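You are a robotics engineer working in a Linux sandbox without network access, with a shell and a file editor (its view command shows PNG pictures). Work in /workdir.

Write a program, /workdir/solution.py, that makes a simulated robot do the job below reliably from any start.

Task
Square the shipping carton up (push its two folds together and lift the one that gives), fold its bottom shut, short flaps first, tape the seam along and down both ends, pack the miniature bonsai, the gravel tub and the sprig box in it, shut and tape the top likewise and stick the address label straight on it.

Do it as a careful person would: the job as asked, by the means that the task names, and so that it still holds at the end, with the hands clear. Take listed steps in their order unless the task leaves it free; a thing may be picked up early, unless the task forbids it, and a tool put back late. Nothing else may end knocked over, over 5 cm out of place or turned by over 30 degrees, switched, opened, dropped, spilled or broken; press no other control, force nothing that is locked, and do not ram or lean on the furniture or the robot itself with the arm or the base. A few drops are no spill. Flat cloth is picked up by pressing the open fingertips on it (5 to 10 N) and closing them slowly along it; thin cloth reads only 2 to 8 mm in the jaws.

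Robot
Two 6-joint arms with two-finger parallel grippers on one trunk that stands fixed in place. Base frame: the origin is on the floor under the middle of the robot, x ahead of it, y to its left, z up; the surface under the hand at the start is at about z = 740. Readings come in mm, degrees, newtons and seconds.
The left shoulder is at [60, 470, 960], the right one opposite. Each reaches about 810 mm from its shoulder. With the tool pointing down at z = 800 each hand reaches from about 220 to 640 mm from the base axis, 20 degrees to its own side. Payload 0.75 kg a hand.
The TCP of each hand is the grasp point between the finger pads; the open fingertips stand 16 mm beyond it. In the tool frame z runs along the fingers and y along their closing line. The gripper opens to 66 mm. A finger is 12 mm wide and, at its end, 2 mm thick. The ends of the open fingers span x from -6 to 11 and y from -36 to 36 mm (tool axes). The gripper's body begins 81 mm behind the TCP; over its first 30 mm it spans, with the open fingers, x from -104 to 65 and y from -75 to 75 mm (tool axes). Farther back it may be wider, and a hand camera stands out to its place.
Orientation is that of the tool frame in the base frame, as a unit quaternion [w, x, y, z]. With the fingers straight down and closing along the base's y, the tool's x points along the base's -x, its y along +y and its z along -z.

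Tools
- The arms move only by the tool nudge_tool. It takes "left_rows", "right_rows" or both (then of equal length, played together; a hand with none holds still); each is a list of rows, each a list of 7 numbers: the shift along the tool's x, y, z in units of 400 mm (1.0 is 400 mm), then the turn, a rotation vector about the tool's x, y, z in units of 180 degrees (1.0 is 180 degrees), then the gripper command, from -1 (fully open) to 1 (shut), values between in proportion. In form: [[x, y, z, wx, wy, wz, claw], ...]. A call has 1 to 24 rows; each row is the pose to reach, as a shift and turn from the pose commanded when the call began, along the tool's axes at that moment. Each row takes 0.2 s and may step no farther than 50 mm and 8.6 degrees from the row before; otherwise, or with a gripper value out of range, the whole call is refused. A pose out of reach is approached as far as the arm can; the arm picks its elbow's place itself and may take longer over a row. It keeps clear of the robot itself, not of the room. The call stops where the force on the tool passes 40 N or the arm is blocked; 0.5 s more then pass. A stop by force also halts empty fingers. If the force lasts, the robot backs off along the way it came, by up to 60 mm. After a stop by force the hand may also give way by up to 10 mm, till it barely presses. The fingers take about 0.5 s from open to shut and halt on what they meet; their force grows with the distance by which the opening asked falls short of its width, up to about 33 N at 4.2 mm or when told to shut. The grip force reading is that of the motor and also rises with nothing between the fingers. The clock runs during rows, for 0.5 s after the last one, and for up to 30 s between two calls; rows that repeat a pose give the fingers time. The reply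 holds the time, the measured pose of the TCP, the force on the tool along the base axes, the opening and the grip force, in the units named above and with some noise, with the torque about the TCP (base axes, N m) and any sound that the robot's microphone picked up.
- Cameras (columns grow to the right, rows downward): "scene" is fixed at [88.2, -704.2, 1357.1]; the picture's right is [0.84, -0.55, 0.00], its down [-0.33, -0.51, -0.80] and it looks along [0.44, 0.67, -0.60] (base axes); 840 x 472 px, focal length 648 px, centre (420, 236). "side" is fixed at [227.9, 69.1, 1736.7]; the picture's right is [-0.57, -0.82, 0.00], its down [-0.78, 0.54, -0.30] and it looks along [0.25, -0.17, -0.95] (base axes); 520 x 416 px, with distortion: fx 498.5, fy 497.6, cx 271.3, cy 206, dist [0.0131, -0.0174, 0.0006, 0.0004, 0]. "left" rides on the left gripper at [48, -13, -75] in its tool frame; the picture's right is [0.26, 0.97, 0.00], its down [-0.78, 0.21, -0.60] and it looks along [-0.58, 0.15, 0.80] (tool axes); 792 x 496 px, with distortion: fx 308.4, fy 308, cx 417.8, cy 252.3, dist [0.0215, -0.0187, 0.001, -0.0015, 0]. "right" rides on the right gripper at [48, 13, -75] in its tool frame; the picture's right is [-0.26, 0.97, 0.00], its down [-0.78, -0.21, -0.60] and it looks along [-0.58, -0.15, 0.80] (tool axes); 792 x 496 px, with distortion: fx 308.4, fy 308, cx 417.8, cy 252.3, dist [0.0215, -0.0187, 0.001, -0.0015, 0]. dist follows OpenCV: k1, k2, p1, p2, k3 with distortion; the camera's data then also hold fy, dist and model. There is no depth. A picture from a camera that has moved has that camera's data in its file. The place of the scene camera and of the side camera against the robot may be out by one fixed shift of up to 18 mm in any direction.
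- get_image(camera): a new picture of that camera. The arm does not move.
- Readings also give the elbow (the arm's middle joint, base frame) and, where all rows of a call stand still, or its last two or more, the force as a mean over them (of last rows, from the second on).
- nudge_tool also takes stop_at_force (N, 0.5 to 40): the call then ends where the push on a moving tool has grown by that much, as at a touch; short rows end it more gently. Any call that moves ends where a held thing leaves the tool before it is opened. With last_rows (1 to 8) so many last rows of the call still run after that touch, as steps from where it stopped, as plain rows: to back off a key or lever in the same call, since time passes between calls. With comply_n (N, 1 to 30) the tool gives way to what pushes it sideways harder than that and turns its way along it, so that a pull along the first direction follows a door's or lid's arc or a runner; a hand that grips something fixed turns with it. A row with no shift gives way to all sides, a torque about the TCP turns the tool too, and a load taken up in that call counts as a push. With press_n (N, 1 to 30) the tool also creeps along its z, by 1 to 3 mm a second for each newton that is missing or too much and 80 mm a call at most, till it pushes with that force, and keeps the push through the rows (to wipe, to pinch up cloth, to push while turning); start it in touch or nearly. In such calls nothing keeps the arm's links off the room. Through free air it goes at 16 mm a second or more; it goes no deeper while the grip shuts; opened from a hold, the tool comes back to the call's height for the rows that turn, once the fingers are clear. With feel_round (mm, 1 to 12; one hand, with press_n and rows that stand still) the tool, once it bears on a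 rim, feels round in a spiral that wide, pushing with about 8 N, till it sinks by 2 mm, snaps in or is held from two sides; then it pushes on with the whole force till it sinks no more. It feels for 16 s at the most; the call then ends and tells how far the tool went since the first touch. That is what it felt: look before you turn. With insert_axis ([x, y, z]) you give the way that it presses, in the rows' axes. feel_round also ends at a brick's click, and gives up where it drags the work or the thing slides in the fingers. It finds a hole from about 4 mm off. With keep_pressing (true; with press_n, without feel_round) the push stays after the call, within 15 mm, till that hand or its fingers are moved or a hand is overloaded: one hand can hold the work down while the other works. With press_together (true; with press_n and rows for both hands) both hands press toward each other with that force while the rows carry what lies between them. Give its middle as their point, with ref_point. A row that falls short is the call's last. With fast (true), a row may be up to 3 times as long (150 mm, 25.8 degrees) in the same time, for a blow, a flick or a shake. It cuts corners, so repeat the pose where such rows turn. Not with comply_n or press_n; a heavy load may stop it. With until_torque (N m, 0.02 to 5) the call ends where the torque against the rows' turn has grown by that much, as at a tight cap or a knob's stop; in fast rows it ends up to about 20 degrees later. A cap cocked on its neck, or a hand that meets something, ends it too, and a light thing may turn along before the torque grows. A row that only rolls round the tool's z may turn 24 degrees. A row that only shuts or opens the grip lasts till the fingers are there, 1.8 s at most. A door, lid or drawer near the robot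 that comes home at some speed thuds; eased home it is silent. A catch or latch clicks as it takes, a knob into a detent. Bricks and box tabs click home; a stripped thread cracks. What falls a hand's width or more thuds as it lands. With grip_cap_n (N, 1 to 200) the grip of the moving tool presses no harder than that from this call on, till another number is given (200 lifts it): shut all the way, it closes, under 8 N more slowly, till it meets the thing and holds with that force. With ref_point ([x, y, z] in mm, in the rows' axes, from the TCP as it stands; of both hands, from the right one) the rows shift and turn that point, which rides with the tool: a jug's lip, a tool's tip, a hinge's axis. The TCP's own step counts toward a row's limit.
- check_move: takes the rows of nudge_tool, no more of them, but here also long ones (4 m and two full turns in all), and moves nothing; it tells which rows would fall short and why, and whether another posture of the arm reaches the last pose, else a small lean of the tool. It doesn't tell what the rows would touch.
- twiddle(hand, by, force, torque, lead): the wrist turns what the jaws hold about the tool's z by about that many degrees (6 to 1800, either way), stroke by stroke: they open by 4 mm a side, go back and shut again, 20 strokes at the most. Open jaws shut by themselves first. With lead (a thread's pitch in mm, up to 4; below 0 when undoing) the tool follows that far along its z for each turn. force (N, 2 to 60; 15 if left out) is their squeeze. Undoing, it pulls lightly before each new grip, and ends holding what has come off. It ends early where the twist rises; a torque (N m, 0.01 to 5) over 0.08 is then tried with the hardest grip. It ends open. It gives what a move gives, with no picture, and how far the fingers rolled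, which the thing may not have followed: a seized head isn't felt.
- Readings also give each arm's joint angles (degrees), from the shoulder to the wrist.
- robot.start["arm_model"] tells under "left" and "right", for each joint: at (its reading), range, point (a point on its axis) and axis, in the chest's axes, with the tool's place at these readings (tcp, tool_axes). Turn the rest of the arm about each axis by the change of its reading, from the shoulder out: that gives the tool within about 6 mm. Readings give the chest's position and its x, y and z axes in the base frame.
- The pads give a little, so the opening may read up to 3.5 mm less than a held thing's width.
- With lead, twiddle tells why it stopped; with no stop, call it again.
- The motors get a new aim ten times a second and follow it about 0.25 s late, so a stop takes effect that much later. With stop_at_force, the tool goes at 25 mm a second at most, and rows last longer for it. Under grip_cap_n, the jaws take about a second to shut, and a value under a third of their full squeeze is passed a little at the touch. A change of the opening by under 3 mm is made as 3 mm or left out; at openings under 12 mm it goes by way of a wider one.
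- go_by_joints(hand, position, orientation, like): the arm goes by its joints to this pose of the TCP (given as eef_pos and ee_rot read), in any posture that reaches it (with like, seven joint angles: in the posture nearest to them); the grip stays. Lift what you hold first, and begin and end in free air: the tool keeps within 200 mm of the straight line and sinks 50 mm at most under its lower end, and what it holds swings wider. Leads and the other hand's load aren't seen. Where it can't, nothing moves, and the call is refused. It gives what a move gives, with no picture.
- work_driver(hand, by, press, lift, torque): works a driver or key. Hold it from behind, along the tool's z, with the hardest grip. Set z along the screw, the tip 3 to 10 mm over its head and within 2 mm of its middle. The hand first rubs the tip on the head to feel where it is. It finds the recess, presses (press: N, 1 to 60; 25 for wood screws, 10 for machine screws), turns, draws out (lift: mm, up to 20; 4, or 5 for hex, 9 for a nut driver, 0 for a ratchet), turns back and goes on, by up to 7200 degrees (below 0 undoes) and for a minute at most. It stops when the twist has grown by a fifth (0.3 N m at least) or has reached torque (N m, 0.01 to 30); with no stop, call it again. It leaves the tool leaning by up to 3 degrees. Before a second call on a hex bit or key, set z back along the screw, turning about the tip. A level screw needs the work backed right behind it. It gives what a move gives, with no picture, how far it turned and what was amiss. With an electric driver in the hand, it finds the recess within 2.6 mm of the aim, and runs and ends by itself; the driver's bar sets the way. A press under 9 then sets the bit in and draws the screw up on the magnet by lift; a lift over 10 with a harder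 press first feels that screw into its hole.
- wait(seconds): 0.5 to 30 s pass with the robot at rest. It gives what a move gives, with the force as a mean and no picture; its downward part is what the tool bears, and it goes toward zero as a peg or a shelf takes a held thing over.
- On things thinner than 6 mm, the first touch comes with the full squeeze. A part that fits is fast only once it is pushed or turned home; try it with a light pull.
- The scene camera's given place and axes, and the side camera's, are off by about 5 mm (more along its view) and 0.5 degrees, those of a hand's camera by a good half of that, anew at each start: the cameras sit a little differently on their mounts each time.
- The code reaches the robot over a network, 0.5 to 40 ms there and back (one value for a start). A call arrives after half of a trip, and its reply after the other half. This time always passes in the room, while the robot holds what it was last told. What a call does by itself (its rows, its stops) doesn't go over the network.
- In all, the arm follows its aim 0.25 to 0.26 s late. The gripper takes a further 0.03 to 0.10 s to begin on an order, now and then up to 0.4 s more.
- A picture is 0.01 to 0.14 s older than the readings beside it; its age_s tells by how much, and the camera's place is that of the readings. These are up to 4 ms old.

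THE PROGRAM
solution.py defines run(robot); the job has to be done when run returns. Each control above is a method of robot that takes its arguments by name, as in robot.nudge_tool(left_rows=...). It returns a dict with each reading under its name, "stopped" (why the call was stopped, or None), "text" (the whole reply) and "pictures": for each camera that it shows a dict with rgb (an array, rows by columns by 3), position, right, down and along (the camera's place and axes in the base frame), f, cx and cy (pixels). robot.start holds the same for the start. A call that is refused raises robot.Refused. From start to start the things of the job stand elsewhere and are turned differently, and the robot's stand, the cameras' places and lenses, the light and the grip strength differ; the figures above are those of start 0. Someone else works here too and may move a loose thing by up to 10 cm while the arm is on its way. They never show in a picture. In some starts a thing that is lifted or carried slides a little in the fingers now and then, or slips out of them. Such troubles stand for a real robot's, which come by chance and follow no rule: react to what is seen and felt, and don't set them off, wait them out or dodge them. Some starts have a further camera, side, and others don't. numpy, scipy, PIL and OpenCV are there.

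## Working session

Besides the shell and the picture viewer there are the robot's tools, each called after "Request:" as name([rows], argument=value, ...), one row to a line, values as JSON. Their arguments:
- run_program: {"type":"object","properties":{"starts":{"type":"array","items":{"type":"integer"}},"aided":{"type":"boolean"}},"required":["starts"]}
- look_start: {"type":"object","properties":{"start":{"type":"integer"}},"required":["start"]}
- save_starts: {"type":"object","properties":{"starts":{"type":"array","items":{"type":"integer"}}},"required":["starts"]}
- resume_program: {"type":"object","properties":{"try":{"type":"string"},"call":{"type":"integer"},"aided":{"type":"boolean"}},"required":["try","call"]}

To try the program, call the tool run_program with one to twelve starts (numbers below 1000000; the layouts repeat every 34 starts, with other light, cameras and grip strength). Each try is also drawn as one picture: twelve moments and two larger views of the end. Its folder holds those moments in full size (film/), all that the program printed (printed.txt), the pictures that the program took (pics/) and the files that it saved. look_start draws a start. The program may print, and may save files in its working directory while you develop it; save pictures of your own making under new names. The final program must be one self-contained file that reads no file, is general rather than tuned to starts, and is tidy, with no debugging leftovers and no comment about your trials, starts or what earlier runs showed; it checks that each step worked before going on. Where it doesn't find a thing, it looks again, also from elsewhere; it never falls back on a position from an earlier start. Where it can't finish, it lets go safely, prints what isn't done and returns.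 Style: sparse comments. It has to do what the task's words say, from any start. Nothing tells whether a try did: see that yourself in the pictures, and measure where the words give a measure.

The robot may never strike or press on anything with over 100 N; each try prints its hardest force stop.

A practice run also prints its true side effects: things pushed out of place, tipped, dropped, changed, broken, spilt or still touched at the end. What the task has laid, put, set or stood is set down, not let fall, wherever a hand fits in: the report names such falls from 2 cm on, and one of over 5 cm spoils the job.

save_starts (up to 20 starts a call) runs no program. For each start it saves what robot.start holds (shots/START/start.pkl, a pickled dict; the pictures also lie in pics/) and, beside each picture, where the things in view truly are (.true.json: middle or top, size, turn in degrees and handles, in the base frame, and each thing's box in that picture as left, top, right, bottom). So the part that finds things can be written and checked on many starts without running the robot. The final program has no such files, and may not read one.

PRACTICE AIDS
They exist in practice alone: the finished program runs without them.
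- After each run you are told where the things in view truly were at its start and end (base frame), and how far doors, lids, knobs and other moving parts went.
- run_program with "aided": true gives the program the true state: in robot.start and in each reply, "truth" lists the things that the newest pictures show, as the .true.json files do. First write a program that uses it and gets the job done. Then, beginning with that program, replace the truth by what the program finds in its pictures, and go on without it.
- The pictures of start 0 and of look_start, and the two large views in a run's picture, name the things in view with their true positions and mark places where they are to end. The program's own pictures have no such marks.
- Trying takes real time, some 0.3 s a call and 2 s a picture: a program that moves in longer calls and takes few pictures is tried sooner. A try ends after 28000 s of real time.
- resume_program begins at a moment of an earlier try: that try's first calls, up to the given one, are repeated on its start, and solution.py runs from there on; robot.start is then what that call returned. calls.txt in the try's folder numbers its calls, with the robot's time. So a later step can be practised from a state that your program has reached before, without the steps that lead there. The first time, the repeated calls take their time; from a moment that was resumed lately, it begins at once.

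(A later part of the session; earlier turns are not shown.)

```bash
cd /workdir && cat src/h_square.py src/i_tape.py
```

```text
#: Squaring the carton up
def low_tip(R): return R[:,2]*TIP-np.sign(R[2,1])*R[:,1]*35
def pry_pose(carton,hand,style,inward=0.,up=0.):
    """The lower fingertip before the ledge of the lower flap (left) or before the fold that gives (right)."""
    turn,roll=style
    if hand=='right': R=orient(carton.head+163+turn,31,roll); return carton.at(274-inward,-112,up)-low_tip(R),R
    R=orient(carton.head+45+turn,33,roll)
    return carton.at(0,inward-142,up)-low_tip(R)-R[:,0]*6*np.sign(R[:,0]@carton.v),R
def backstop_pose(carton,style,back=0.):
    """The shut left hand at the fold that stays on the table."""
    turn,roll=style
    return by_tip(carton.at(-110-back,-turn,1.5),orient(carton.head+turn,41,roll))
def fold_pose(carton,shear,back=0.):
    """The open right hand behind the fold that gives."""
    return carton.at(121+150*cos(shear)+back,0,max(22.3,3.5+150*sin(shear))),orient(carton.head+180,80+24*ramp(shear,45,75),180)
def shear_pose(carton,hand,style,back=0.,askew=0.):
    """A hand pinching a long flap of the standing carton near the end on its side."""
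    turn,roll=style
    if hand=='right': p,R=carton.flap('front',0,62,0,72),orient(carton.head+180,55+turn,roll)
    else: p,R=carton.flap('back',0,64,0,-62),frame(orient(carton.head,53+turn)[:,2]-carton.v*askew,carton.v)@rz(roll)
    return p-R[:,2]*back,R
def raising(carton,goal,style,t,back=0.):
    """The left hand's pose while it stands the lying carton up at the goal."""
    upright=carton.but(lying=False).toward(goal.but(shear=carton.shear),t); p,R=shear_pose(upright,'left',style,back,.22*(1-t)); M=spin(upright.d*90*(1-t))
    lying=carton.at(75*cos(carton.shear),0,carton.BOARD+75*sin(carton.shear)); mid=lying+(goal.mid-lying)*t
    mid[2]=TABLE+132*sin(90*t)+(lying[2]-TABLE)*cos(90*t)+min(30*t,8)
    return mid+M@(p-upright.mid),M@R
PINCHES=list(product((0,-12,12),(0,180)))
PRY_MOVES=[Move('left',lambda carton,style:[pry_pose(carton,'left',style,*at) for at in((0,60),(0,0),(20,0))],list(product((0,-8),(90,-90))),66),
 Move('right',lambda carton,style:[pry_pose(carton,'right',style,*at) for at in((0,60),(0,0),(45,58))],list(product((0,15,30),(90,-90))),66)]
PUSH_MOVES=[Move('left',lambda carton,style:[above(backstop_pose(carton,style,12),70),backstop_pose(carton,style,12),backstop_pose(carton,style)],list(product((0,15,25),(90,-90)))),
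 Move('right',lambda carton,_:[above(fold_pose(carton,5,16),70),*(fold_pose(carton,shear) for shear in(5,50,98))],gap=66)]
def raise_move(goal): return Move('left',lambda carton,style:[raising(carton.but(shear=max(carton.shear,45)),goal,style,*at) for at in((0,55),(0,0),(.33,0),(.66,0),(1,0))],PINCHES,46)
def shear_move(hand): return Move(hand,lambda carton,style:[shear_pose(carton,hand,style,65),*(shear_pose(carton.but(shear=shear),hand,style) for shear in(carton.shear,148))],PINCHES,44)
def bench(rig,like,moves): return station(rig,moves,like,range(360,451,15),range(-30,91,15),range(-100,-69,5))
def shear_bench(rig): return bench(rig,Carton(385,15,-85,48),[*map(shear_move,HANDS),*(Move(m.hand,lambda carton,style,m=m:m.path(carton.but(shear=90),style),m.styles,m.gap) for m in FLAP_MOVES)])
def bring_flat(rig):
    """Pushes the flat carton to where both hands can open it."""
    moves=[*PRY_MOVES,*PUSH_MOVES,raise_move(shear_bench(rig))]; goal=None
    for _ in range(8):
        if goal is None or apart(goal,rig.carton)<22: goal=station(rig,moves,rig.carton,range(420,511,15),range(-200,-19,15),range(-105,-69,5))
        if goal is rig.carton or not shove(rig,goal): return
def pry(rig,entry):
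    """Pins the lower layer and lifts the free fold, so that the walls keep enough of an angle to be pushed open."""
    carton,*styles=approach(rig,*PRY_MOVES); floor={hand:0. for hand in HANDS}
    def at(hand,inward,up): return pry_pose(carton,hand,styles[hand=='right'],inward,up+floor[hand])
    rig.move_both({h:at(h,0,12) for h in HANDS},25); rig.settle(*HANDS); rig.move_both({h:at(h,0,-7) for h in HANDS},5)
    floor={h:(rig[h].pose[0]+low_tip(rig[h].pose[1]))[2]-TABLE for h in HANDS}; DBG('floor',floor,MISS())
    rig.move('left',*at('left',0,entry),step=5); rig.settle('left',tolerance=.7); rig.move('left',*at('left',19,entry),step=4); DBG('in',MISS('left'))
    rig.move('left',*at('left',20,-2),step=3); DBG('pin',MISS('left')); rig.move('right',*at('right',0,-2)); rig.move('right',*at('right',24,-2),step=4); DBG('under',MISS('right'))
    rig.play({'right':[at('right',24+.8*min(a,12)+142*(1-cos(a)),138*sin(a)) for a in np.arange(1.5,24.1,1.5)]}); DBG_LOOK('lifted'); rig.wait(12)
    rig.move('right',*at('right',38,25),step=6); rig.move('left',*at('left',20,7),step=5); rig.move('left',*at('left',-5,10),step=9)
    rig.move('right',*at('right',2,17),step=8); rig.move_both({h:at(h,0,60) for h in HANDS})
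    expect(rig,carton.but(shear=4)); track(rig,('right',),shear=5)
def push_folds(rig):
    """Pushes the two folds together and follows the one that rises."""
    carton,style,_=approach(rig,*PUSH_MOVES); left,right=rig['left'],rig['right']
    rig.move_both({'left':backstop_pose(carton,style,12),'right':fold_pose(carton,5,16)},30); rig.settle(*HANDS,tolerance=1.5)
    rig.move_both({'left':backstop_pose(carton,style),'right':fold_pose(carton,5)},6); shear=5
    for goal,force in((7,3.5),(10,6),(15,7.5),(25,7.5),(45,5.5),(70,4),(98,4)):
        right.exert(-carton.d*force); left.exert(carton.d*min(force,6))
        rig.play({'left':[left.aim],'right':[fold_pose(carton,a) for a in np.linspace(shear,goal,(goal-shear)//3+3)[1:]]}); shear=goal; DBG_LOOK(goal)
        if norm(right.miss)>35: break
    else: rig.wait(5)
    left.exert(); right.exert()
    rig.play({'left':[left.aim],'right':[fold_pose(carton,a,(shear-a)*.3) for a in np.arange(shear,min(39,shear-6),-5)]})
    rig.move_both({'left':above(backstop_pose(carton,style,20),120),'right':(right.aim[0]+carton.d*40+UP*90,right.aim[1])})
    expect(rig,carton.but(shear=shear/2)); track(rig,shear=20)
def open_tube(rig):
    for attempt in range(5):
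        if rig.carton.shear<25:
            bring_flat(rig)
            if rig.carton.shear<3.8 or attempt: pry(rig,(6,5,7,6,4.5)[attempt])
        if rig.carton.shear>3.5: push_folds(rig)
        if rig.carton.shear>36: return
    raise Trouble('the carton did not open')
def stand_up(rig):
    """Stands the tube on its top flaps."""
    goal=shear_bench(rig); rest(rig,'right'); carton,style=approach(rig,raise_move(goal))
    rig.move('left',*raising(carton,goal,style,0,42)); rig.settle('left'); rig.move('left',*raising(carton,goal,style,0),step=15); pinch(rig,['left'])
    rig.play({'left':[raising(carton,goal,style,t) for t in np.linspace(0,1,16)[1:]]}); rig.shift('left',-UP*8,step=4); rig.grip(['left'],44)
    expect(rig,goal.but(shear=carton.shear)); rig.move('left',*shear_pose(rig.carton,'left',style,65),step=20); rig['left'].held=None; track(rig,shear=6)
def square(rig):
    """Shears the tube past square, as far as its creases need to come back to a right angle."""
    beyond=50.; goal=shear_bench(rig)
    for _ in range(5):
        if abs(rig.carton.shear-90)<3.5: return
        carton,*styles=approach(rig,*map(shear_move,HANDS),shear=5); way=np.sign(90-carton.shear)
        def poses(state,back=0.): return {h:shear_pose(state,h,style,back) for h,style in zip(HANDS,styles)}
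        def sweep(start,end): rig.play({h:[poses(start.toward(end,t))[h] for t in np.linspace(0,1,int(abs(end.shear-start.shear)/5)+2)[1:]] for h in HANDS})
        rig.move_both(poses(carton,40)); rig.settle(*HANDS); rig.move_both(poses(carton),15); pinch(rig,HANDS); far,upright=goal.but(shear=90+way*beyond),goal.but(shear=90)
        sweep(carton,far); DBG_LOOK('sheared'); rig.wait(3); sweep(far,upright); rig.settle(*HANDS,tolerance=2,tries=2); rig.grip(HANDS,44); rig.move_both(poses(upright,65),20)
        for hand in HANDS: rig[hand].held=None
        expect(rig,upright); short=way*(90-track(rig,shear=10).shear); beyond=min(beyond+1.5*short,66) if short>0 else 42
    if abs(rig.carton.shear-90)>6: raise Trouble('the carton is not square')

#: Taping
ROLLER=np.array([144,-50,0.])
GUN_GRIP=np.array([-41,-17,-2,48,0,0.])
GUN_BALLS=np.array([(-130,-17,0,20),(-90,-17,0,20),(41,10,0,62),(100,-20,0,35),(140,-40,0,32)],float)
GUN_FLEX=4.9
ON_TOP=Carton.TOP+12
ON_END=125.5
def tool_on_gun(grip):
    """The tool's pose in the gun's axes, from the grip's position, pitch, roll and yaw."""
    return grip[:3],rz(grip[5])@rx(grip[4])@orient(0,grip[3],180)
def gun_at(pose,grip): (p,R),(q,Q)=pose,tool_on_gun(grip); return p-R@Q.T@q,R@Q.T
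def gun_pose(carton,grip,u,z,swing,v=0.):
    """The tool's pose with the roller at a point and the gun swung about the roller's axis."""
    ahead,side=carton.d*cos(swing)-UP*sin(swing),carton.d*sin(swing)+UP*cos(swing); G=np.stack([ahead,side,cross(ahead,side)],1); p,R=tool_on_gun(grip)
    return carton.at(u,v,z)+G@(p-ROLLER),G@R
STROKE_MOVE=Move('right',lambda carton,_:[gun_pose(carton,GUN_GRIP,*key) for key in((150,92,130),(142,12,141),(103,ON_TOP,124),(-10,ON_TOP,90),(-104,ON_TOP,54),(-130,ON_TOP,34),(-126,10,32))],skip=('tape gun',))
def gun_grasp(place,style,up=0.):
    p,R=tool_on_gun(np.array([-42,-17,2,*style,0]))
    return spot(place,29+up)+rz(place[2])@p,rz(place[2])@R
def gun_style(rig,place):
    styles=sorted(product(range(50,86,5),(0,-6,6,-12,12)),key=lambda style:style[0]+1.5*abs(style[1]))
    return easiest(rig,'right',lambda style:[gun_grasp(place,style,up) for up in(150,60,0)],styles,50,('tape gun','table'),2)[1]
def take_gun(rig):
    right=rig['right']
    for _ in range(4):
        place=rig.places['tape gun']; style=gun_style(rig,place)
        go(rig,'right',[gun_grasp(place,style,up) for up in(80,0,150)],50); rig.settle('right',tolerance=2,tries=1)
        if not locate(rig,rig.look('right','scene'),'tape gun',place): find(rig,'tape gun',('right',))
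        elif norm(rig.places['tape gun']-place)<15: break
    else: raise Trouble('the tape gun does not stay in one place')
    place=rig.places['tape gun']; DBG('gun',place,style,TRUE('tape gun')); rig.move('right',*gun_grasp(place,style,35)); rig.settle('right'); rig.move('right',*gun_grasp(place,style),step=12); rig.settle('right'); rig.grip(['right'],0,5)
    DBG('opening',right.opening)
    if not 10<right.opening<30: raise Trouble('the tape gun was missed')
    right.held='tape gun'; rig.gun=GUN_GRIP; del rig.things['tape gun']; p,R=tool_on_gun(rig.gun); right.load=(np.c_[(GUN_BALLS[:,:3]-p)@R,GUN_BALLS[:,3]],)
    right.exert(UP*3); rig.move('right',*gun_grasp(place,style,150),step=15)
def put_gun(rig):
    right=rig['right']; place=rig.places['tape gun']; style=gun_style(rig,place)
    rig.travel('right',gun_grasp(place,style,150),None,[gun_grasp(place,style)]); right.exert(UP*3); rig.move('right',*gun_grasp(place,style,30),step=15); rig.settle('right')
    right.exert(); rig.move('right',*gun_grasp(place,style,-2),step=8); rig.grip(['right'],46); right.held=None; right.load=(); note(rig,'tape gun',place)
    rig.move('right',*gun_grasp(place,style,80)); DBG_LOOK('gun back',place,of='tape gun',cam='right')
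class Stroke:
    """Leads the gun's roller through keys: u, z, the gun's swing, and the push along u and z."""
    def __init__(self,rig,key): self.rig,self.key=rig,key; self.trim=self.torque=self.seen_under=np.zeros(3); rig.heard=''
    @property
    def rips(self): return self.rig.heard.count('rip')
    @property
    def flex(self): return spin((self.torque-self.seen_under)*GUN_FLEX)
    @property
    def roller(self):
        carton=self.rig.carton; p,R=self.rig['right'].pose; centre,axes=gun_at((p,self.flex.T@R),self.rig.gun)
        return (centre+axes@ROLLER-carton.mid)@rz(carton.head)
    def look(self):
        """Sees how the gun sits in the fingers, which give under the push."""
        rig=self.rig; pose=rig['right'].pose; parts=[(kind,prism-UP*29) for kind,prism in THINGS['tape gun'].parts]
        grip,share,_=fit(rig.look('right'),lambda grip:placed(parts,*gun_at(pose,grip)),rig.gun,(6,2,4,8,4,4),(40,20,10,5,4),5.)
        if rig['right'].opening<10 or share<.35: raise Trouble('the tape gun does not sit in the hand')
        rig.gun,self.seen_under=grip,self.torque; DBG(self.key,'rol',self.roller,'grip',grip,share*100,'trim',self.trim,'rips',self.rips,'snap'*('snap' in rig.heard))
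    def through(self,*keys,step=7.):
        rig=self.rig; carton,right=rig.carton,rig['right']; keys=np.array([self.key,*keys],float); self.key=keys[-1]; steps=np.abs(np.diff(keys,axis=0))
        rows=np.r_[0,np.cumsum(np.max([norm(steps[:,:2],axis=1)/step,steps[:,2]/4,norm(steps[:,3:],axis=1)/4.1],0)+1e-6)]; marks=np.linspace(0,rows[-1],int(rows[-1])+2)[1:]
        for u,z,swing,along,upward in zip(*(np.interp(marks,rows,column) for column in keys.T)):
            p,R=gun_pose(carton,rig.gun,u,z,swing); force=carton.d*along+UP*upward; self.torque=cross(carton.at(u,0,z)-p,force)/1000; free=[along==0,True,upward==0]
            right.exert(force+UP*3,self.torque); rig.play({'right':[(p+rz(carton.head)@(self.trim*free),self.flex@R)]})
            self.trim=np.clip(self.trim+.4*([u,0,z]-self.roller),-8,8)*free
            if norm(right.miss)>26: raise Trouble('the tape gun is stuck')
    def land(self,way,target,outward,normal):
        """The strip must go on right behind an edge, so the roller is set down there with care. Tells whether it did."""
        before=self.rips; swing=way[-1][2]; outward,normal=np.array(outward),np.array(normal)
        for inward in(0,6):
            point=target-outward*inward; self.through(*way,(*(point+normal*9),swing,0,0)); self.look(); self.through((*(point+normal*3),swing,0,0))
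            for out,push in((0,2),(0,4),(0,6),(0,8),(3,8),(6,8),(9,8)):
                self.through((*(point+outward*out),swing,*-normal*push)); self.look()
                if (self.roller[::2]-point)@normal<-9: break
                if self.rips>before: return True
        return False
def tape_first_end(stroke):
    stroke.look(); stroke.through((ON_END,12,141,0,0),(ON_END,12,141,-8,0)); stroke.look(); stroke.through((ON_END,44,131,-8,0),step=5); stroke.look()
    stroke.through((128,54,129,0,0)); return stroke.rips>=2
def tape_seam(rig,stroke):
    """Half way along, the left hand makes room and only steadies the carton."""
    before=stroke.rips; carton,left=rig.carton,rig['left']
    if not stroke.land([(133,ON_TOP+10,124,0,0)],(99,ON_TOP),(1,0),(0,1)): return False
    stroke.through((88,ON_TOP,121,0,-8),step=4); stroke.look(); stroke.through((-10,ON_TOP,91,0,-8),step=5)
    if stroke.rips<before+5: return False
    left.exert(); rig.shift('left',UP*14,step=8); rig.move('left',*press_pose(carton,*ASIDE,15),step=20); rig.move('left',*press_pose(carton,*ASIDE,2)); rig.settle('left')
    left.exert(-UP*10); rig.move('left',*press_pose(carton,*ASIDE))
    for u,swing in((-70,67),(-91,58),(-100,55)): stroke.look(); stroke.through((u,ON_TOP,swing,0,-8),step=5)
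    stroke.through((-103,ON_TOP+3,38,0,0)); return stroke.rips>=before+11
def tape_last_end(rig,stroke):
    """Tipping the gun at the bottom brings its blade to the tape."""
    before=stroke.rips; left=rig['left']; left.exert(-UP*10-rig.carton.d*3); rig.play({'left':[left.aim]})
    if not stroke.land([(-134,ON_TOP+5,33,0,0)],(-ON_END,44),(0,1),(-1,0)): return False
    stroke.through((-ON_END,32,32,8,0),step=4); stroke.look(); stroke.through((-ON_END,12,32,8,0),step=5); stroke.look(); laid=stroke.rips>=before+2 and 'snap' not in rig.heard
    stroke.through((-ON_END,12,56,7,0)); stroke.look(); stroke.through((-150,20,55,0,0),(-150,ON_TOP+50,60,0,0),step=30); return laid
def lay_tape(rig):
    """One strip: up the right end, along the seam and down the left end. Tells whether all of it was laid."""
    carton,left,right=rig.carton,rig['left'],rig['right']; stroke=Stroke(rig,(142,12,141,0,0))
    rig.travel('right',gun_pose(carton,rig.gun,150,95,130),None,STROKE_MOVE.path(carton,())); right.exert(UP*3); stroke.look()
    rig.move('right',*gun_pose(carton,rig.gun,142,12,141),step=20); rig.settle('right',most=3)
    laid=tape_first_end(stroke) and tape_seam(rig,stroke) and tape_last_end(rig,stroke)
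    right.exert(UP*3); rig.shift('right',UP*50); rig.move('right',*gun_pose(carton,rig.gun,150,ON_TOP+110,110))
    left.exert(); rig.shift('left',UP*70); left.held=None; track(rig,('left',),front=10,back=10); DBG('laid',laid)
    return laid
```

```bash
cd /workdir && cat src/j_turn.py src/k_pack.py src/l_label.py src/y_run.py dev/hook.py; cat dev/dry2.py
```

```text
#: Turning the carton over
DIAGONAL=34.7
def cage_pose(hand,centre,head,angle,roll):
    """An open hand round one upright edge of the carton, which is turned by an angle about its level diagonal."""
    toward=-level(head)*SIDE[hand]; M=spin(-level(head)*angle); R=M@orient(bearing(toward),22*cos(angle),roll)
    return by_tip(centre-toward*111.8-M@cross(UP,toward)*9.9-R[:,0]*6*np.clip(R[:,0]@toward*5,-1,1),R)
def turning(carton,goal,hand,roll):
    start,end=carton.at(0,0,-11),goal.at(0,0,11); first,last=carton.head-DIAGONAL,goal.head+DIAGONAL
    path=[cage_pose(hand,start+UP*z,first,0,roll) for z in(0,15,30,50)]
    for t in np.linspace(0,1,31)[1:]: path.append(cage_pose(hand,spot(start+(end-start)*t,171+30*sin(180*t)-25*t*t),first+(last-first)*t,180*t,roll))
    return path+[cage_pose(hand,end+UP*z,last,180,roll) for z in(55,35,20,10,4,0)]
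def drawn_back(pose,hand,head,back): return pose[0]+level(head)*SIDE[hand]*back,pose[1]
def turn_move(hand,start=None,goal=None):
    """A hand's part in the turn, for the carton as its start or else as its goal."""
    def path(carton,roll):
        first,last=start or carton,goal or carton; poses=turning(first,last,hand,roll)
        return [drawn_back(poses[0],hand,first.head-DIAGONAL,45),*poses[::3],above(drawn_back(poses[-1],hand,last.head+DIAGONAL,55),25)]
    return Move(hand,path,(180,0),56)
UPRIGHT=Carton(385,5,-95,closed_below=True)
def turn_over(rig):
    """Holds the carton by two opposite upright edges and turns it onto its taped bottom."""
    goal=station(rig,[*(turn_move(hand,start=rig.carton) for hand in HANDS),*map(splay_move,HANDS)],UPRIGHT,range(355,446,15),range(-85,51,15),range(-110,-79,5))
    carton,*rolls=approach(rig,*(turn_move(hand,goal=goal) for hand in HANDS)); paths={hand:turning(carton,goal,hand,roll) for hand,roll in zip(HANDS,rolls)}
    rig.move_both({h:drawn_back(paths[h][0],h,carton.head-DIAGONAL,5) for h in HANDS},15); rig.settle(*HANDS)
    for start,end in((0,1),(1,4),(4,14),(14,24),(24,34),(34,40)):
        across=unit(paths['right'][end-1][0]-paths['left'][end-1][0])
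        for hand in HANDS: rig[hand].exert(UP*.6-across*SIDE[hand]*6); rig[hand].held='carton'
        rig.play({h:paths[h][start:end]*(1 if start else 3) for h in HANDS}); DBG_LOOK(end)
    for hand in HANDS: rig[hand].exert(); rig[hand].held=None
    rig.move_both({h:above(drawn_back(paths[h][-1],h,goal.head+DIAGONAL,55),25) for h in HANDS},12); expect(rig,goal); track(rig)

#: Packing
SLOTS={'sprig box':(-62,0,7.5),'gravel tub':(79,180,7.5),'bonsai':(12,180,3.5)}
SPLAYED={'left':'back','right':'front'}
def splay_pose(carton,hand,style,angle,back=0.):
    """A hand pinching the top edge of a long flap."""
    lean,roll=style; upward=UP*cos(angle)-carton.wall(SPLAYED[hand])[1]*sin(angle); along=-SIDE[hand]*carton.d
    return carton.flap(SPLAYED[hand],angle,66+back,0,np.interp(lean,[35,55],[20,45])*SIDE[hand]),frame(along*sin(lean)-upward*cos(lean),cross(upward,along))@rz(roll)
def splay_move(hand,goal=None):
    def path(carton,style):
        first=getattr(carton,SPLAYED[hand]); last=carton.toward(goal or carton,1)
        return [splay_pose(carton,hand,style,first,35),splay_pose(carton,hand,style,first),*(splay_pose(last,hand,style,angle) for angle in(first,-22,-45))]
    return Move(hand,path,list(product((55,45,35),(0,180))),44)
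def in_carton(carton,name,place,style,u):
    """An item's place in the carton, with the heading that spares the wrist a long turn."""
    head=place[2]+bearing(carton.mid-shoulder('left'))-bearing(spot(place)-shoulder('left'))
    return np.array([*carton.at(u,0,0)[:2],head+wrap(carton.head+SLOTS[name][1]-style[0]-head)])
def lowering(carton,name,place,style,shift=0.):
    """From over the rim to the carton's floor, passing clear of the end walls."""
    u,_,floor=SLOTS[name]; u+=shift; clear=np.clip(u,-52,68)
    return [above(grasp_pose(in_carton(carton,name,place,style,u),style),z) for u,z in((min(clear,20),200),(clear,130),(clear,floor+14),(u,floor+4),(u,floor))]
def packing(carton,name,place,style):
    over=in_carton(carton,name,place,style,np.clip(SLOTS[name][0],-52,20))
    return [*(above(grasp_pose(place,style),z) for z in(0,100)),*carrying(place,over,style,200)]
def pack_move(rig,name,place):
    def path(carton,style): return [grasp_pose(place,style,95),*packing(carton,name,place,style)[::2],*lowering(carton,name,place,style)[:3]]
    return Move('left',path,grasp_styles('left',name,place,True),66,(name,))
def packing_place(rig):
    splayed=Carton(375,25,-80,closed_below=True).but(front=-20,back=-20)
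    return station(rig,[*(pack_move(rig,name,rig.places[name]) for name in ITEMS if name in rig.things),*map(splay_move,HANDS),*FLAP_MOVES],splayed,range(345,436,15),range(-20,101,15),range(-100,-64,5))
def splay(rig):
    """Carries the carton to where it is packed and bends its long flaps outward, to let the gripper in."""
    goal=packing_place(rig); carton,*styles=approach(rig,*(splay_move(hand,goal) for hand in HANDS)); goal=carton.toward(goal.but(shear=carton.shear),1)
    def poses(state,t=0.,back=0.): return {h:splay_pose(state,h,style,getattr(carton,SPLAYED[h])*(1-t)-45*t,back) for h,style in zip(HANDS,styles)}
    def follow(steps): rig.play({h:[step[h] for step in steps] for h in HANDS})
    rig.move_both(poses(carton,0,30)); rig.settle(*HANDS); rig.move_both(poses(carton),15); rig.settle(*HANDS); pinch(rig,HANDS)
    follow([poses(carton.toward(goal,t)) for t in np.linspace(0,1,int(apart(carton,goal)/12)+2)[1:]])
    for hand in HANDS: out=goal.wall(SPLAYED[hand])[1]; rig[hand].exert(out*3-UP*2,cross(UP,out)*.35)
    follow([poses(goal,t) for t in np.linspace(0,1,10)[1:]]); rig.wait(5); DBG_LOOK('splayed')
    for hand in HANDS: rig[hand].exert(); rig[hand].held=None
    follow([poses(goal,t) for t in np.linspace(1,.45,6)[1:]]); rig.grip(HANDS,24,3); rig.move_both(poses(goal,.45,50),15); expect(rig,goal.but(front=-20,back=-20))
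    rest(rig,'right'); track(rig,front=10,back=10)
def packed(rig,name):
    """Where along the carton an item is seen to stand, if it does."""
    carton=rig.carton; u,_,floor=SLOTS[name]; views=[view.past(carton) for view in rig.look('left')]
    x,share,doubt=fit(views,lambda x:placed(THINGS[name].parts,spot(carton.at(x[0],x[1],0),floor),rz(carton.head+x[2])),(u,0,0),(10,10,8),(24,12,6,4),5.); DBG(x,share*100,doubt)
    return x[0] if share>.4 else None
def pack(rig,name):
    left=rig['left']; style,=take(rig,'left',name,lambda place:pack_move(rig,name,place).best(rig,rig.carton)[1:]); place=rig.places[name]
    path=packing(rig.carton,name,place,style); rig.move('left',*path[2],step=20); rig.play({'left':path[3:]}); rig.settle('left',tolerance=2,tries=2)
    carton=track(rig,('right',)); path=lowering(carton,name,place,style); rig.move('left',*path[0]); rig.move('left',*path[1],step=20); rig.settle('left'); DBG_LOOK('in',of=name,cam='left')
    rig.move('left',*path[2],step=10); rig.settle('left'); DBG_LOOK('low',of=name,cam='left'); set_down(rig,'left',path[4]); DBG(MISS('left'))
    rig.move('left',*path[2]); rig.move('left',*path[1],step=25); rig.move('left',*path[0],step=25); DBG_LOOK('out',inside=name,cam='left')
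    DBG(packed(rig,name))
def pack_all(rig):
    for name in ITEMS:
        if name in rig.things: pack(rig,name)

#: Labelling
LABEL_V=-22.
def peel_pose(place,roll,back=0.,up=0.):
    """The left hand at the label's free end, one finger under it."""
    return by_tip(spot(place,75+up)-level(place[2]+90)*(44+back),orient(place[2]+90,20,roll))
def peeling(place,roll): return [peel_pose(place,roll,*at) for at in((60,0),(0,0),(10,8),(25,25),(45,45),(70,70),(100,110))]
def lay_pose(carton,roll,height,back=0.):
    """The left hand on the arc that lays the hanging label down, far end first."""
    return by_tip(carton.at(55-np.sqrt(101**2-min(height,54)**2)-back,LABEL_V,carton.TOP+height),orient(carton.head,20,roll))
def dab_pose(carton,roll,u,up=0.): return by_tip(carton.at(u,LABEL_V,carton.TOP+2+up),orient(carton.head+180,72,roll))
LABEL_MOVES=[Move('left',lambda carton,roll:[lay_pose(carton,roll,*at) for at in((110,0),(6,0),(9,60))],(-90,)),
 Move('right',lambda carton,roll:[dab_pose(carton,roll,*at) for at in((48,60),(48,0),(-48,0))],(0,180),30)]
def peel_label(rig):
    for _ in range(4):
        place=rig.places['label']; go(rig,'left',peeling(place,-90),36); rig.settle('left',tolerance=2,tries=1)
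        if not locate(rig,rig.look('left','scene'),'label',place): find(rig,'label')
        elif norm(rig.places['label']-place)<15: break
    else: raise Trouble('the label does not stay in one place')
    place=rig.places['label']; DBG(place,TRUE('label')); rig.move('left',*peel_pose(place,-90,28),step=12); rig.settle('left'); rig.move('left',*peel_pose(place,-90),step=8); rig.settle('left'); rig.grip(['left'],0)
    left=rig['left']; left.held='label'; DBG_LOOK('grip',of='label',cam='left')
    for pose in peeling(place,-90)[2:]: rig.move('left',*pose,step=5)
    left.load=(np.array([(0,0,50,45),(0,20,90,45)],float),); DBG_LOOK('peeled',of='label',cam='left'); rig.look('scene')
def stick_label(rig):
    left,right=rig['left'],rig['right']; carton,roll,other=approach(rig,*LABEL_MOVES); left.load=(); DBG_LOOK('over',inside='label',cam='right')
    rig.move('left',*lay_pose(carton,roll,68)); rig.settle('left')
    for height in(50,35,20,6): rig.move('left',*lay_pose(carton,roll,height),step=4); rig.settle('left',tries=1); DBG_LOOK(height,inside='label',cam='right')
    def dab(u):
        right.exert(); rig.move('right',*dab_pose(carton,other,u,12)); rig.settle('right',tolerance=2,tries=1); right.exert(-UP*5); rig.move('right',*dab_pose(carton,other,u),step=5)
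    def lift(): right.exert(); rig.shift('right',UP*14)
    dab(46); lift(); dab(5); rig.move('left',*lay_pose(carton,roll,9),12); rig.grip(['left'],12); rig.move('left',*lay_pose(carton,roll,9,60),step=5); left.held=None
    rig.move('left',*lay_pose(carton,roll,80,110)); lift(); dab(-25); lift(); dab(-48); right.exert(); rig.shift('right',UP*90); DBG_LOOK('done',inside='label',cam='right')

#: The job
def taping_place(rig):
    later=LABEL_MOVES if rig.carton.closed_below else[turn_move(hand,goal=UPRIGHT) for hand in HANDS]
    return station(rig,[carry_move(rig.carton),HOLD_MOVE,STROKE_MOVE,*later],rig.carton.but(x=375,y=-165,head=-50,shear=90),range(345,466,15),range(-210,-104,15),range(-65,-34,5))
def fold_long_flaps(rig):
    crease(rig,'back'); right=rig['right']; right.exert(); right.held=None; rig.shift('right',UP*60+rig.carton.d*25); rest(rig,'right')
    expect(rig,rig.carton.but(right=85)); track(rig,right=15,back=10); crease(rig,'front',taping_place(rig).but(shear=rig.carton.shear))
def finish(rig):
    for hand in HANDS: rest(rig,hand)
CLOSING=(('short',fold_short_flaps),('long',fold_long_flaps),('hold',hold_shut),('gun',take_gun),('tape',lay_tape),('gun back',put_gun))
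STEPS=(('find the things',survey),('make room',make_room),('push the carton into reach',bring_flat),('open the carton',open_tube),('stand it up',stand_up),('square it',square),
 *CLOSING,('turn',turn_over),('splay',splay),('pack',pack_all),*CLOSING[:-1],('again',lambda rig:(hold_shut(rig),lay_tape(rig),put_gun(rig))),('peel',peel_label),('stick',stick_label),('finish',finish))
def run(robot):
    rig=Rig(robot)
    for number,(name,step) in enumerate(STEPS):
        if DBG_SKIP(rig,number): continue
        try: step(rig)
        except Trouble as trouble:
            DBG_TRACE()
            print('Trouble:',trouble); return

# ---- dev hooks ----
import sys,pickle,io,base64,traceback
class Log:
    def __init__(s,robot): s.r=robot; s.start=dict(robot.start,pictures={h:dict(position=[0,0,0],right=[1,0,0],down=[0,1,0],along=[0,0,1]) for h in HANDS}) if STATE else robot.start; s.Refused=robot.Refused; s.log=[('start',{},robot.start)]; s.truth={}; s.take(robot.start)
    def take(s,r):
        if 'truth' in r: s.now={t['name'].replace('shipping carton ','').replace('shipping ',''):t for t in r['truth']}; s.truth.update(s.now)
    def __getattr__(s,n):
        def f(**kw):
            r=getattr(s.r,n)(**kw); s.take(r); s.log.append((n,kw,dict(r,pictures={c:dict(p,rgb=cv2.imencode('.jpg',p['rgb'],[1,96])[1]) for c,p in r.get('pictures',{}).items()}))); return r
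        return f
    now={}
class Pk(pickle.Pickler):
    def persistent_id(s,o):
        if isinstance(o,type) and o.__module__==Rig.__module__: return o.__name__
        if isinstance(o,Log): return 'ROBOT'
class Un(pickle.Unpickler):
    def persistent_load(s,n): return globals()[n]
SNAP={}; ROBOT=None; RIG=None
def ncall(): return OFFSET+len(ROBOT.log)-1
def fmt(x):
    if isinstance(x,Carton): return '<%.0f,%.0f,%.1f s%.1f%s %s>'%(x.x,x.y,x.head,x.shear,'L'*x.lying+'B'*x.closed_below,fmt(np.array([x.left,x.right,x.front,x.back])))
    if isinstance(x,dict): return ' '.join(f'{k}={fmt(v)}' for k,v in x.items())
    if isinstance(x,(np.ndarray,list,tuple)): return ','.join(fmt(v) for v in x)
    if isinstance(x,(float,np.floating)): return ('%.1f'%x).replace('-0.0','0').replace('.0','') if abs(x)<20 else '%.0f'%x
    return str(x)
def DBG(*a): print(ncall(),*map(fmt,a))
def DBG_TRACE(): print(*[l.strip().split(', ')[-1][3:]+':'+l.split('line ')[1].split(',')[0] for l in traceback.format_exc().split('\n') if l.strip().startswith('File')][1:])
def TRUE(name='carton'):
    T=ROBOT.now
    if name!='carton':
        t=next((t for n,t in T.items() if name in n and 'feeder' not in n),None); return '|T '+(fmt(t['centre'])+' y%.0f t%s'%(t['yaw'],t.get('tilt')) if t else '-')
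    c=T.get('carton'); k=T.get('back wall'); o='|T '
    if c: o+=fmt((np.array(c['centre'][:2])+k['centre'][:2])/2 if k and c['centre'][2]>760 else c['centre'][:2])+' y%.0f t%s '%(c['yaw'],c['tilt'])
    return o+' '.join(''.join(w[0] if w!='back' else 'k' for w in n.split()[:2])+'%.0f'%T[n]['now'] for n in sorted(T) if 'now' in T[n] and abs(T[n]['now'])>=1 and n not in('back wall','right wall') and('wall' in n or 'flap' in n) and not(n.split()[1]=='bottom' and 'left top flap' in T and RIG.carton and RIG.carton.closed_below))
def MISS(*hands): return ' '.join(h[0]+':'+fmt(RIG[h].miss) for h in hands or HANDS)
def DBG_SKIP(rig,number):
    global RIG; RIG=rig
    if number<FIRST: return True
    if number==FIRST and STATE:
        vars(rig).update(vars(Un(io.BytesIO(base64.b64decode(STATE))).load()))
    f=io.BytesIO(); Pk(f).dump(rig); SNAP[number]=(ncall(),f.getvalue())
    if number>LAST: raise SystemExit
    print(f'== {number} {STEPS[number][0]} #{ncall()}')
real_run=run
def run(robot):
    global ROBOT
    old=sys.stdout; sys.stdout=open('out.txt','w'); ROBOT=Log(robot)
    try:
        real_run(ROBOT); f=io.BytesIO(); Pk(f).dump(RIG); SNAP.setdefault(len(STEPS),(ncall(),f.getvalue()))
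    except SystemExit: pass
    except Exception: print(traceback.format_exc(limit=-3))
    finally:
        n,kw,r=ROBOT.log[0]; ROBOT.log[0]=(n,kw,dict(r,pictures={c:dict(p,rgb=cv2.imencode('.jpg',p['rgb'],[1,96])[1]) for c,p in r.get('pictures',{}).items()}))
        pickle.dump(ROBOT.log,open('log.pkl','wb')); pickle.dump(SNAP,open('state.pkl','wb')); print('end',ncall(),ROBOT.log[-1][2].get('t')); sys.stdout.close(); sys.stdout=old
def DBG_LOOK(*a,cam='scene',of=None,inside=None): ROBOT.get_image(camera=cam); DBG(*a,MISS(),INSIDE(inside) if inside else TRUE(of or 'carton'))
def INSIDE(name):
    T=ROBOT.truth; t=next((t for n,t in T.items() if name in n and 'feeder' not in n),None); c,k=T['carton'],T['back wall']; mid=(np.array(c['centre'])+k['centre'])/2; d=RIG.carton.head+wrap(c['yaw']-RIG.carton.head,180)
    return '|uvz '+fmt((np.array(t['centre'])-mid)@rz(d))+' y%.0f t%s'%(wrap(t['yaw']-d,90),t.get('tilt'))+('' if any(name in n for n in ROBOT.now) else ' OLD')
# kinematic dry run with perfect vision: python3 dev/dry2.py starts... [-v]
import sys,os,time,io,contextlib,traceback
args=[a for a in sys.argv[1:] if a[0]!='-']; VERB='-v' in sys.argv
exec(open('/workdir/dev/off.py').read())
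class Mock:
    class Refused(Exception): pass
    def __init__(s,st): s.start=st; s.st=dict(st,stopped=None,text=''); s.n=s.pics=0; s.t=0; s.q={h:np.delete(st[h+'_joint angles'],2) for h in HANDS}; s.cmd={h:fk(h,s.q[h]) for h in HANDS}; [s.put(h,s.q[h]) for h in HANDS]
    def put(s,h,q):
        s.q[h]=q; p,R=fk(h,q+slack(h,q)[0]); x,y,z,w=Rotation.from_matrix(R).as_quat(); s.st.update({h+'_eef_pos':p,h+'_ee_rot':[w,x,y,z],h+'_joint angles':np.insert(q+slack(h,q)[0],2,0)})
    def out(s): s.n+=1; return dict(s.st,pictures={})
    cap=200
    def nudge_tool(s,**kw):
        s.cap=kw.get('grip_cap_n',s.cap)
        for h in HANDS:
            rows=kw.get(h+'_rows')
            if not rows: continue
            assert len(rows)<=24
            p0,R0=s.cmd[h]; q=s.q[h]
            for r in rows:
                p,R=p0+R0@np.array(r[:3])*400,R0@spin(np.array(r[3:6])*180); q=ik(h,p,R,q)
                if q is None or (q<Q_LOW-3).any() or (q>Q_HIGH+3).any(): raise Trouble(f'MOCK unreachable {h} {p} {q}')
            s.cmd[h]=(p,R); s.put(h,q); s.st[h+'_opening']=max(33*(1-r[6]),50 if s.cap==10 else 20 if h=='right' and RIG.carton and RIG.carton.front>80 else 2); n=len(rows)
        s.t+=.2*n+.5; return s.out()
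    def get_image(s,camera): s.pics+=1; return dict(pictures={camera:None})
    def go_by_joints(s,hand,position,orientation,like):
        q=np.delete(like,2); s.cmd[hand]=fk(hand,q); s.put(hand,q); return s.out()
    def wait(s,seconds): s.t+=seconds; return s.out()
class View:
    def __init__(s,rig,name,picture):
        s.name=name; s.p=np.array([88,-704,1357.]) if name=='scene' else rig[name].pose[0]+rig[name].pose[1]@rig[name].lens[0]
def fit(views,shape,guess,spread,*a,**k): shape(np.array(guess,float)); return np.array(guess,float),1.,np.zeros(len(guess))
exec(open('/workdir/dev/lay.py').read())
View.votes=lambda s,kind,points:(np.ones(points.shape[:2]),)*2
def search(views,marks,low,high,heads,cell=5): return LAY['carton'].copy(),1.
def calibrate(rig,views,carton): return carton,1.
def front_edge(views): return np.array([0,310. if START%34 in(8,31) else 250.])
def locate(rig,views,name,near=None): note(rig,name,LAY[name] if near is None else near); return True
def DBG_LOOK(*a,**k): pass
h=open('/workdir/dev/hook.py').read(); exec(h[h.index('def fmt'):h.index('def DBG(')])
def TRUE(*a): return ''
def MISS(*a): return ''
def DBG(*a):
    if VERB: print('  ',*map(fmt,a))
def DBG_SKIP(rig,n):
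    if VERB: print('==',n,STEPS[n][0],rig.robot.n)
    global RIG,STEP; RIG=rig; STEP=n
def DBG_TRACE(): print(*[l.strip().split(', ')[-1][3:]+':'+l.split('line ')[1].split(',')[0] for l in traceback.format_exc().split('\n') if l.strip().startswith('File')][1:],end=' '); print(sys.exc_info()[1]); raise SystemExit
if os.path.exists('dev/dry_more.py'): exec(open('dev/dry_more.py').read())
for START in [s for a in args for s in(range(*map(int,a.split(':'))) if ':' in a else[int(a)])]:
    st=shot(START); LAY=layout(START); m=Mock(st); t=time.time(); print(START,end=': ')
    try: run(m); print('ok',m.n,'calls',m.pics,'pics %.0f s, cpu %.0f'%(m.t,time.time()-t))
    except SystemExit: pass
```

```bash
cd /workdir && cat tmp/sub.py && cat out && cat dev/dry_more.py 2>/dev/null; cat dev/lay.py; cat tmp/v.py; cat tmp/lg.py; cat mo; ls runs | tail -5; du -sh runs; df -h . | tail -1
```

```text
def sub(f,*pairs):
    s=open('/workdir/src/'+f).read()
    for a,b in zip(pairs[::2],pairs[1::2]):
        assert s.count(a)==1,(f,a,s.count(a)); s=s.replace(a,b)
    open('/workdir/src/'+f,'w').write(s)
#!/bin/bash
# out [run prefix] [grep pattern]
n=${1:-$(ls runs | tail -1 | cut -c1-3)}; for d in runs/$n*; do echo "# $d"; grep -v '^ *$' $d/out.txt | grep -E "${2:-.}" | cut -c1-${3:-200}; done
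# approximate layouts for dry runs
ROUGH=pickle.load(open('/workdir/tmp/rough.pkl','rb'))
KNOWN={('tape gun',0):(552,-476,11),('tape gun',7):(464,-456,10),('tape gun',29):(464,-456,10),('tape gun',13):(586,-394,0),('tape gun',14):(483,-571,25),('leaflet',0):(792,-114,-90),('leaflet',7):(818,-141,-90),('leaflet',29):(818,-141,-90),('leaflet',14):(804,-229,-87),('leaflet',20):(701,-170,-94),('leaflet',22):(720,-235,-95),('leaflet',17):(850,-200,-90),('carton',32):(450,-170,-85),('carton',33):(400,-130,-90)}
def layout(s):
    T=names(shot(s)); out={}
    for name in(*THINGS,'carton'):
        t=next((t for n,t in T.items() if (name==n or name!='carton' and name in n) and 'feeder' not in n),None)
        out[name]=np.array([*t['centre'][:2],t['yaw']] if t else KNOWN[name,s] if (name,s) in KNOWN else ROUGH[s,name],float)
    out['tape gun'][2]=np.clip(out['tape gun'][2],-8,26)
    return out
import sys; sys.path.insert(0,'dev'); from off import *
import io
def state(run,n):
    class Un(pickle.Unpickler):
        def persistent_load(s,n): return None if n=='ROBOT' else globals()[n]
    return Un(io.BytesIO(pickle.load(open(rundir(run)+'/state.pkl','rb'))[n][1])).load()
def views(run):
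    "rig at the last snapshot and {call: View}"
    S=pickle.load(open(rundir(run)+'/state.pkl','rb')); rig=state(run,max(S)); off=S[min(S)][0]; L=load(run)
    if off: L[0][2]['pictures']={}
    return rig,{i+off:(v,T) for i,v,T in replay(L,rig)}
def pic(v): return np.clip(v.rgb,0,255).astype(np.uint8)[...,::-1].copy()
if __name__=='__main__':
    # v.py run cols width calls...
    rig,V=views(sys.argv[1]); print({k:v[0].name[0] for k,v in V.items()} if len(sys.argv)<5 else '')
    if len(sys.argv)>4: mont([pic(V[int(k)][0]) for k in sys.argv[4:]],int(sys.argv[2]),int(sys.argv[3]))
# lg.py run a b [hand] : compact log of calls
from v import *
run,a,b=sys.argv[1],int(sys.argv[2]),int(sys.argv[3]); H=[h for h in HANDS if len(sys.argv)<5 or h[0] in sys.argv[4]]
S=pickle.load(open(rundir(run)+'/state.pkl','rb')); off=S[min(S)][0]; L=pickle.load(open(rundir(run)+'/log.pkl','rb')); I=lambda x:','.join('%d'%round(v) for v in x)
for i in range(a,min(b,off+len(L))):
    n,kw,r=L[i-off]
    if n=='get_image': print(i,'pic',kw['camera']); continue
    print(i,n[:5],*[f"{h[0]}{len(kw.get(h+'_rows',[]))} {I(r[h+'_eef_pos'])} F{I(r[h+'_force'])} o{r[h+'_opening']}" for h in H],r.get('heard') or '',r.get('stopped') or '')
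#!/usr/bin/env python3
# mo PATTERN[,PATTERN] [cols] [tilewidth] [crop x0,y0,x1,y1 | -] [slice a:b:c] [run offset or name]
import sys,glob,cv2,numpy as np,os
a=sys.argv[1:]+[None]*6; cv2.imwrite("/workdir/tmp/m.png",np.zeros((8,8,3),np.uint8))
runs=sorted(glob.glob('/workdir/runs/*'))
d=runs[-1] if not a[5] else (runs[-int(a[5])] if a[5].isdigit() else '/workdir/runs/'+a[5])
fs=sorted(set(f for p in a[0].split(',') for f in (glob.glob(f'{d}/film/*.png') if p=='film' else glob.glob(f'{d}/{p[1:]}*.*g') if p[0]=='@' else glob.glob(f'{d}/pics/*{p}*.png'))))
if a[4] and a[4]!='-': fs=fs[slice(*[int(x) if x else None for x in a[4].split(':')])]
cols=int(a[1] or 4); W=int(a[2] or 400); o=[]
for f in fs:
    im=cv2.imread(f)
    if a[3] and a[3]!='-': x0,y0,x1,y1=map(int,a[3].split(',')); im=im[y0:y1,x0:x1]
    im=cv2.resize(im,(W,int(W*im.shape[0]/im.shape[1])),interpolation=cv2.INTER_AREA if W<im.shape[1] else cv2.INTER_CUBIC)
    cv2.putText(im,os.path.basename(f)[:-4],(2,12),0,.42,(0,0,0),3); cv2.putText(im,os.path.basename(f)[:-4],(2,12),0,.42,(0,255,255),1); o.append(im)
H=max(i.shape[0] for i in o); o=[np.pad(i,((0,H-i.shape[0]),(0,0),(0,0))) for i in o]
while len(o)%cols and len(o)>cols: o.append(o[0]*0)
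im=np.vstack([np.hstack(o[i:i+cols]) for i in range(0,len(o),cols)]); cv2.imwrite('/workdir/tmp/m.png',im); print(d,len(fs),im.shape)
085_start0
086_start0
087_start0
088_start0
089_start0
1.6G	runs
/dev/vda        252G  3.4G   78G   5% /
```

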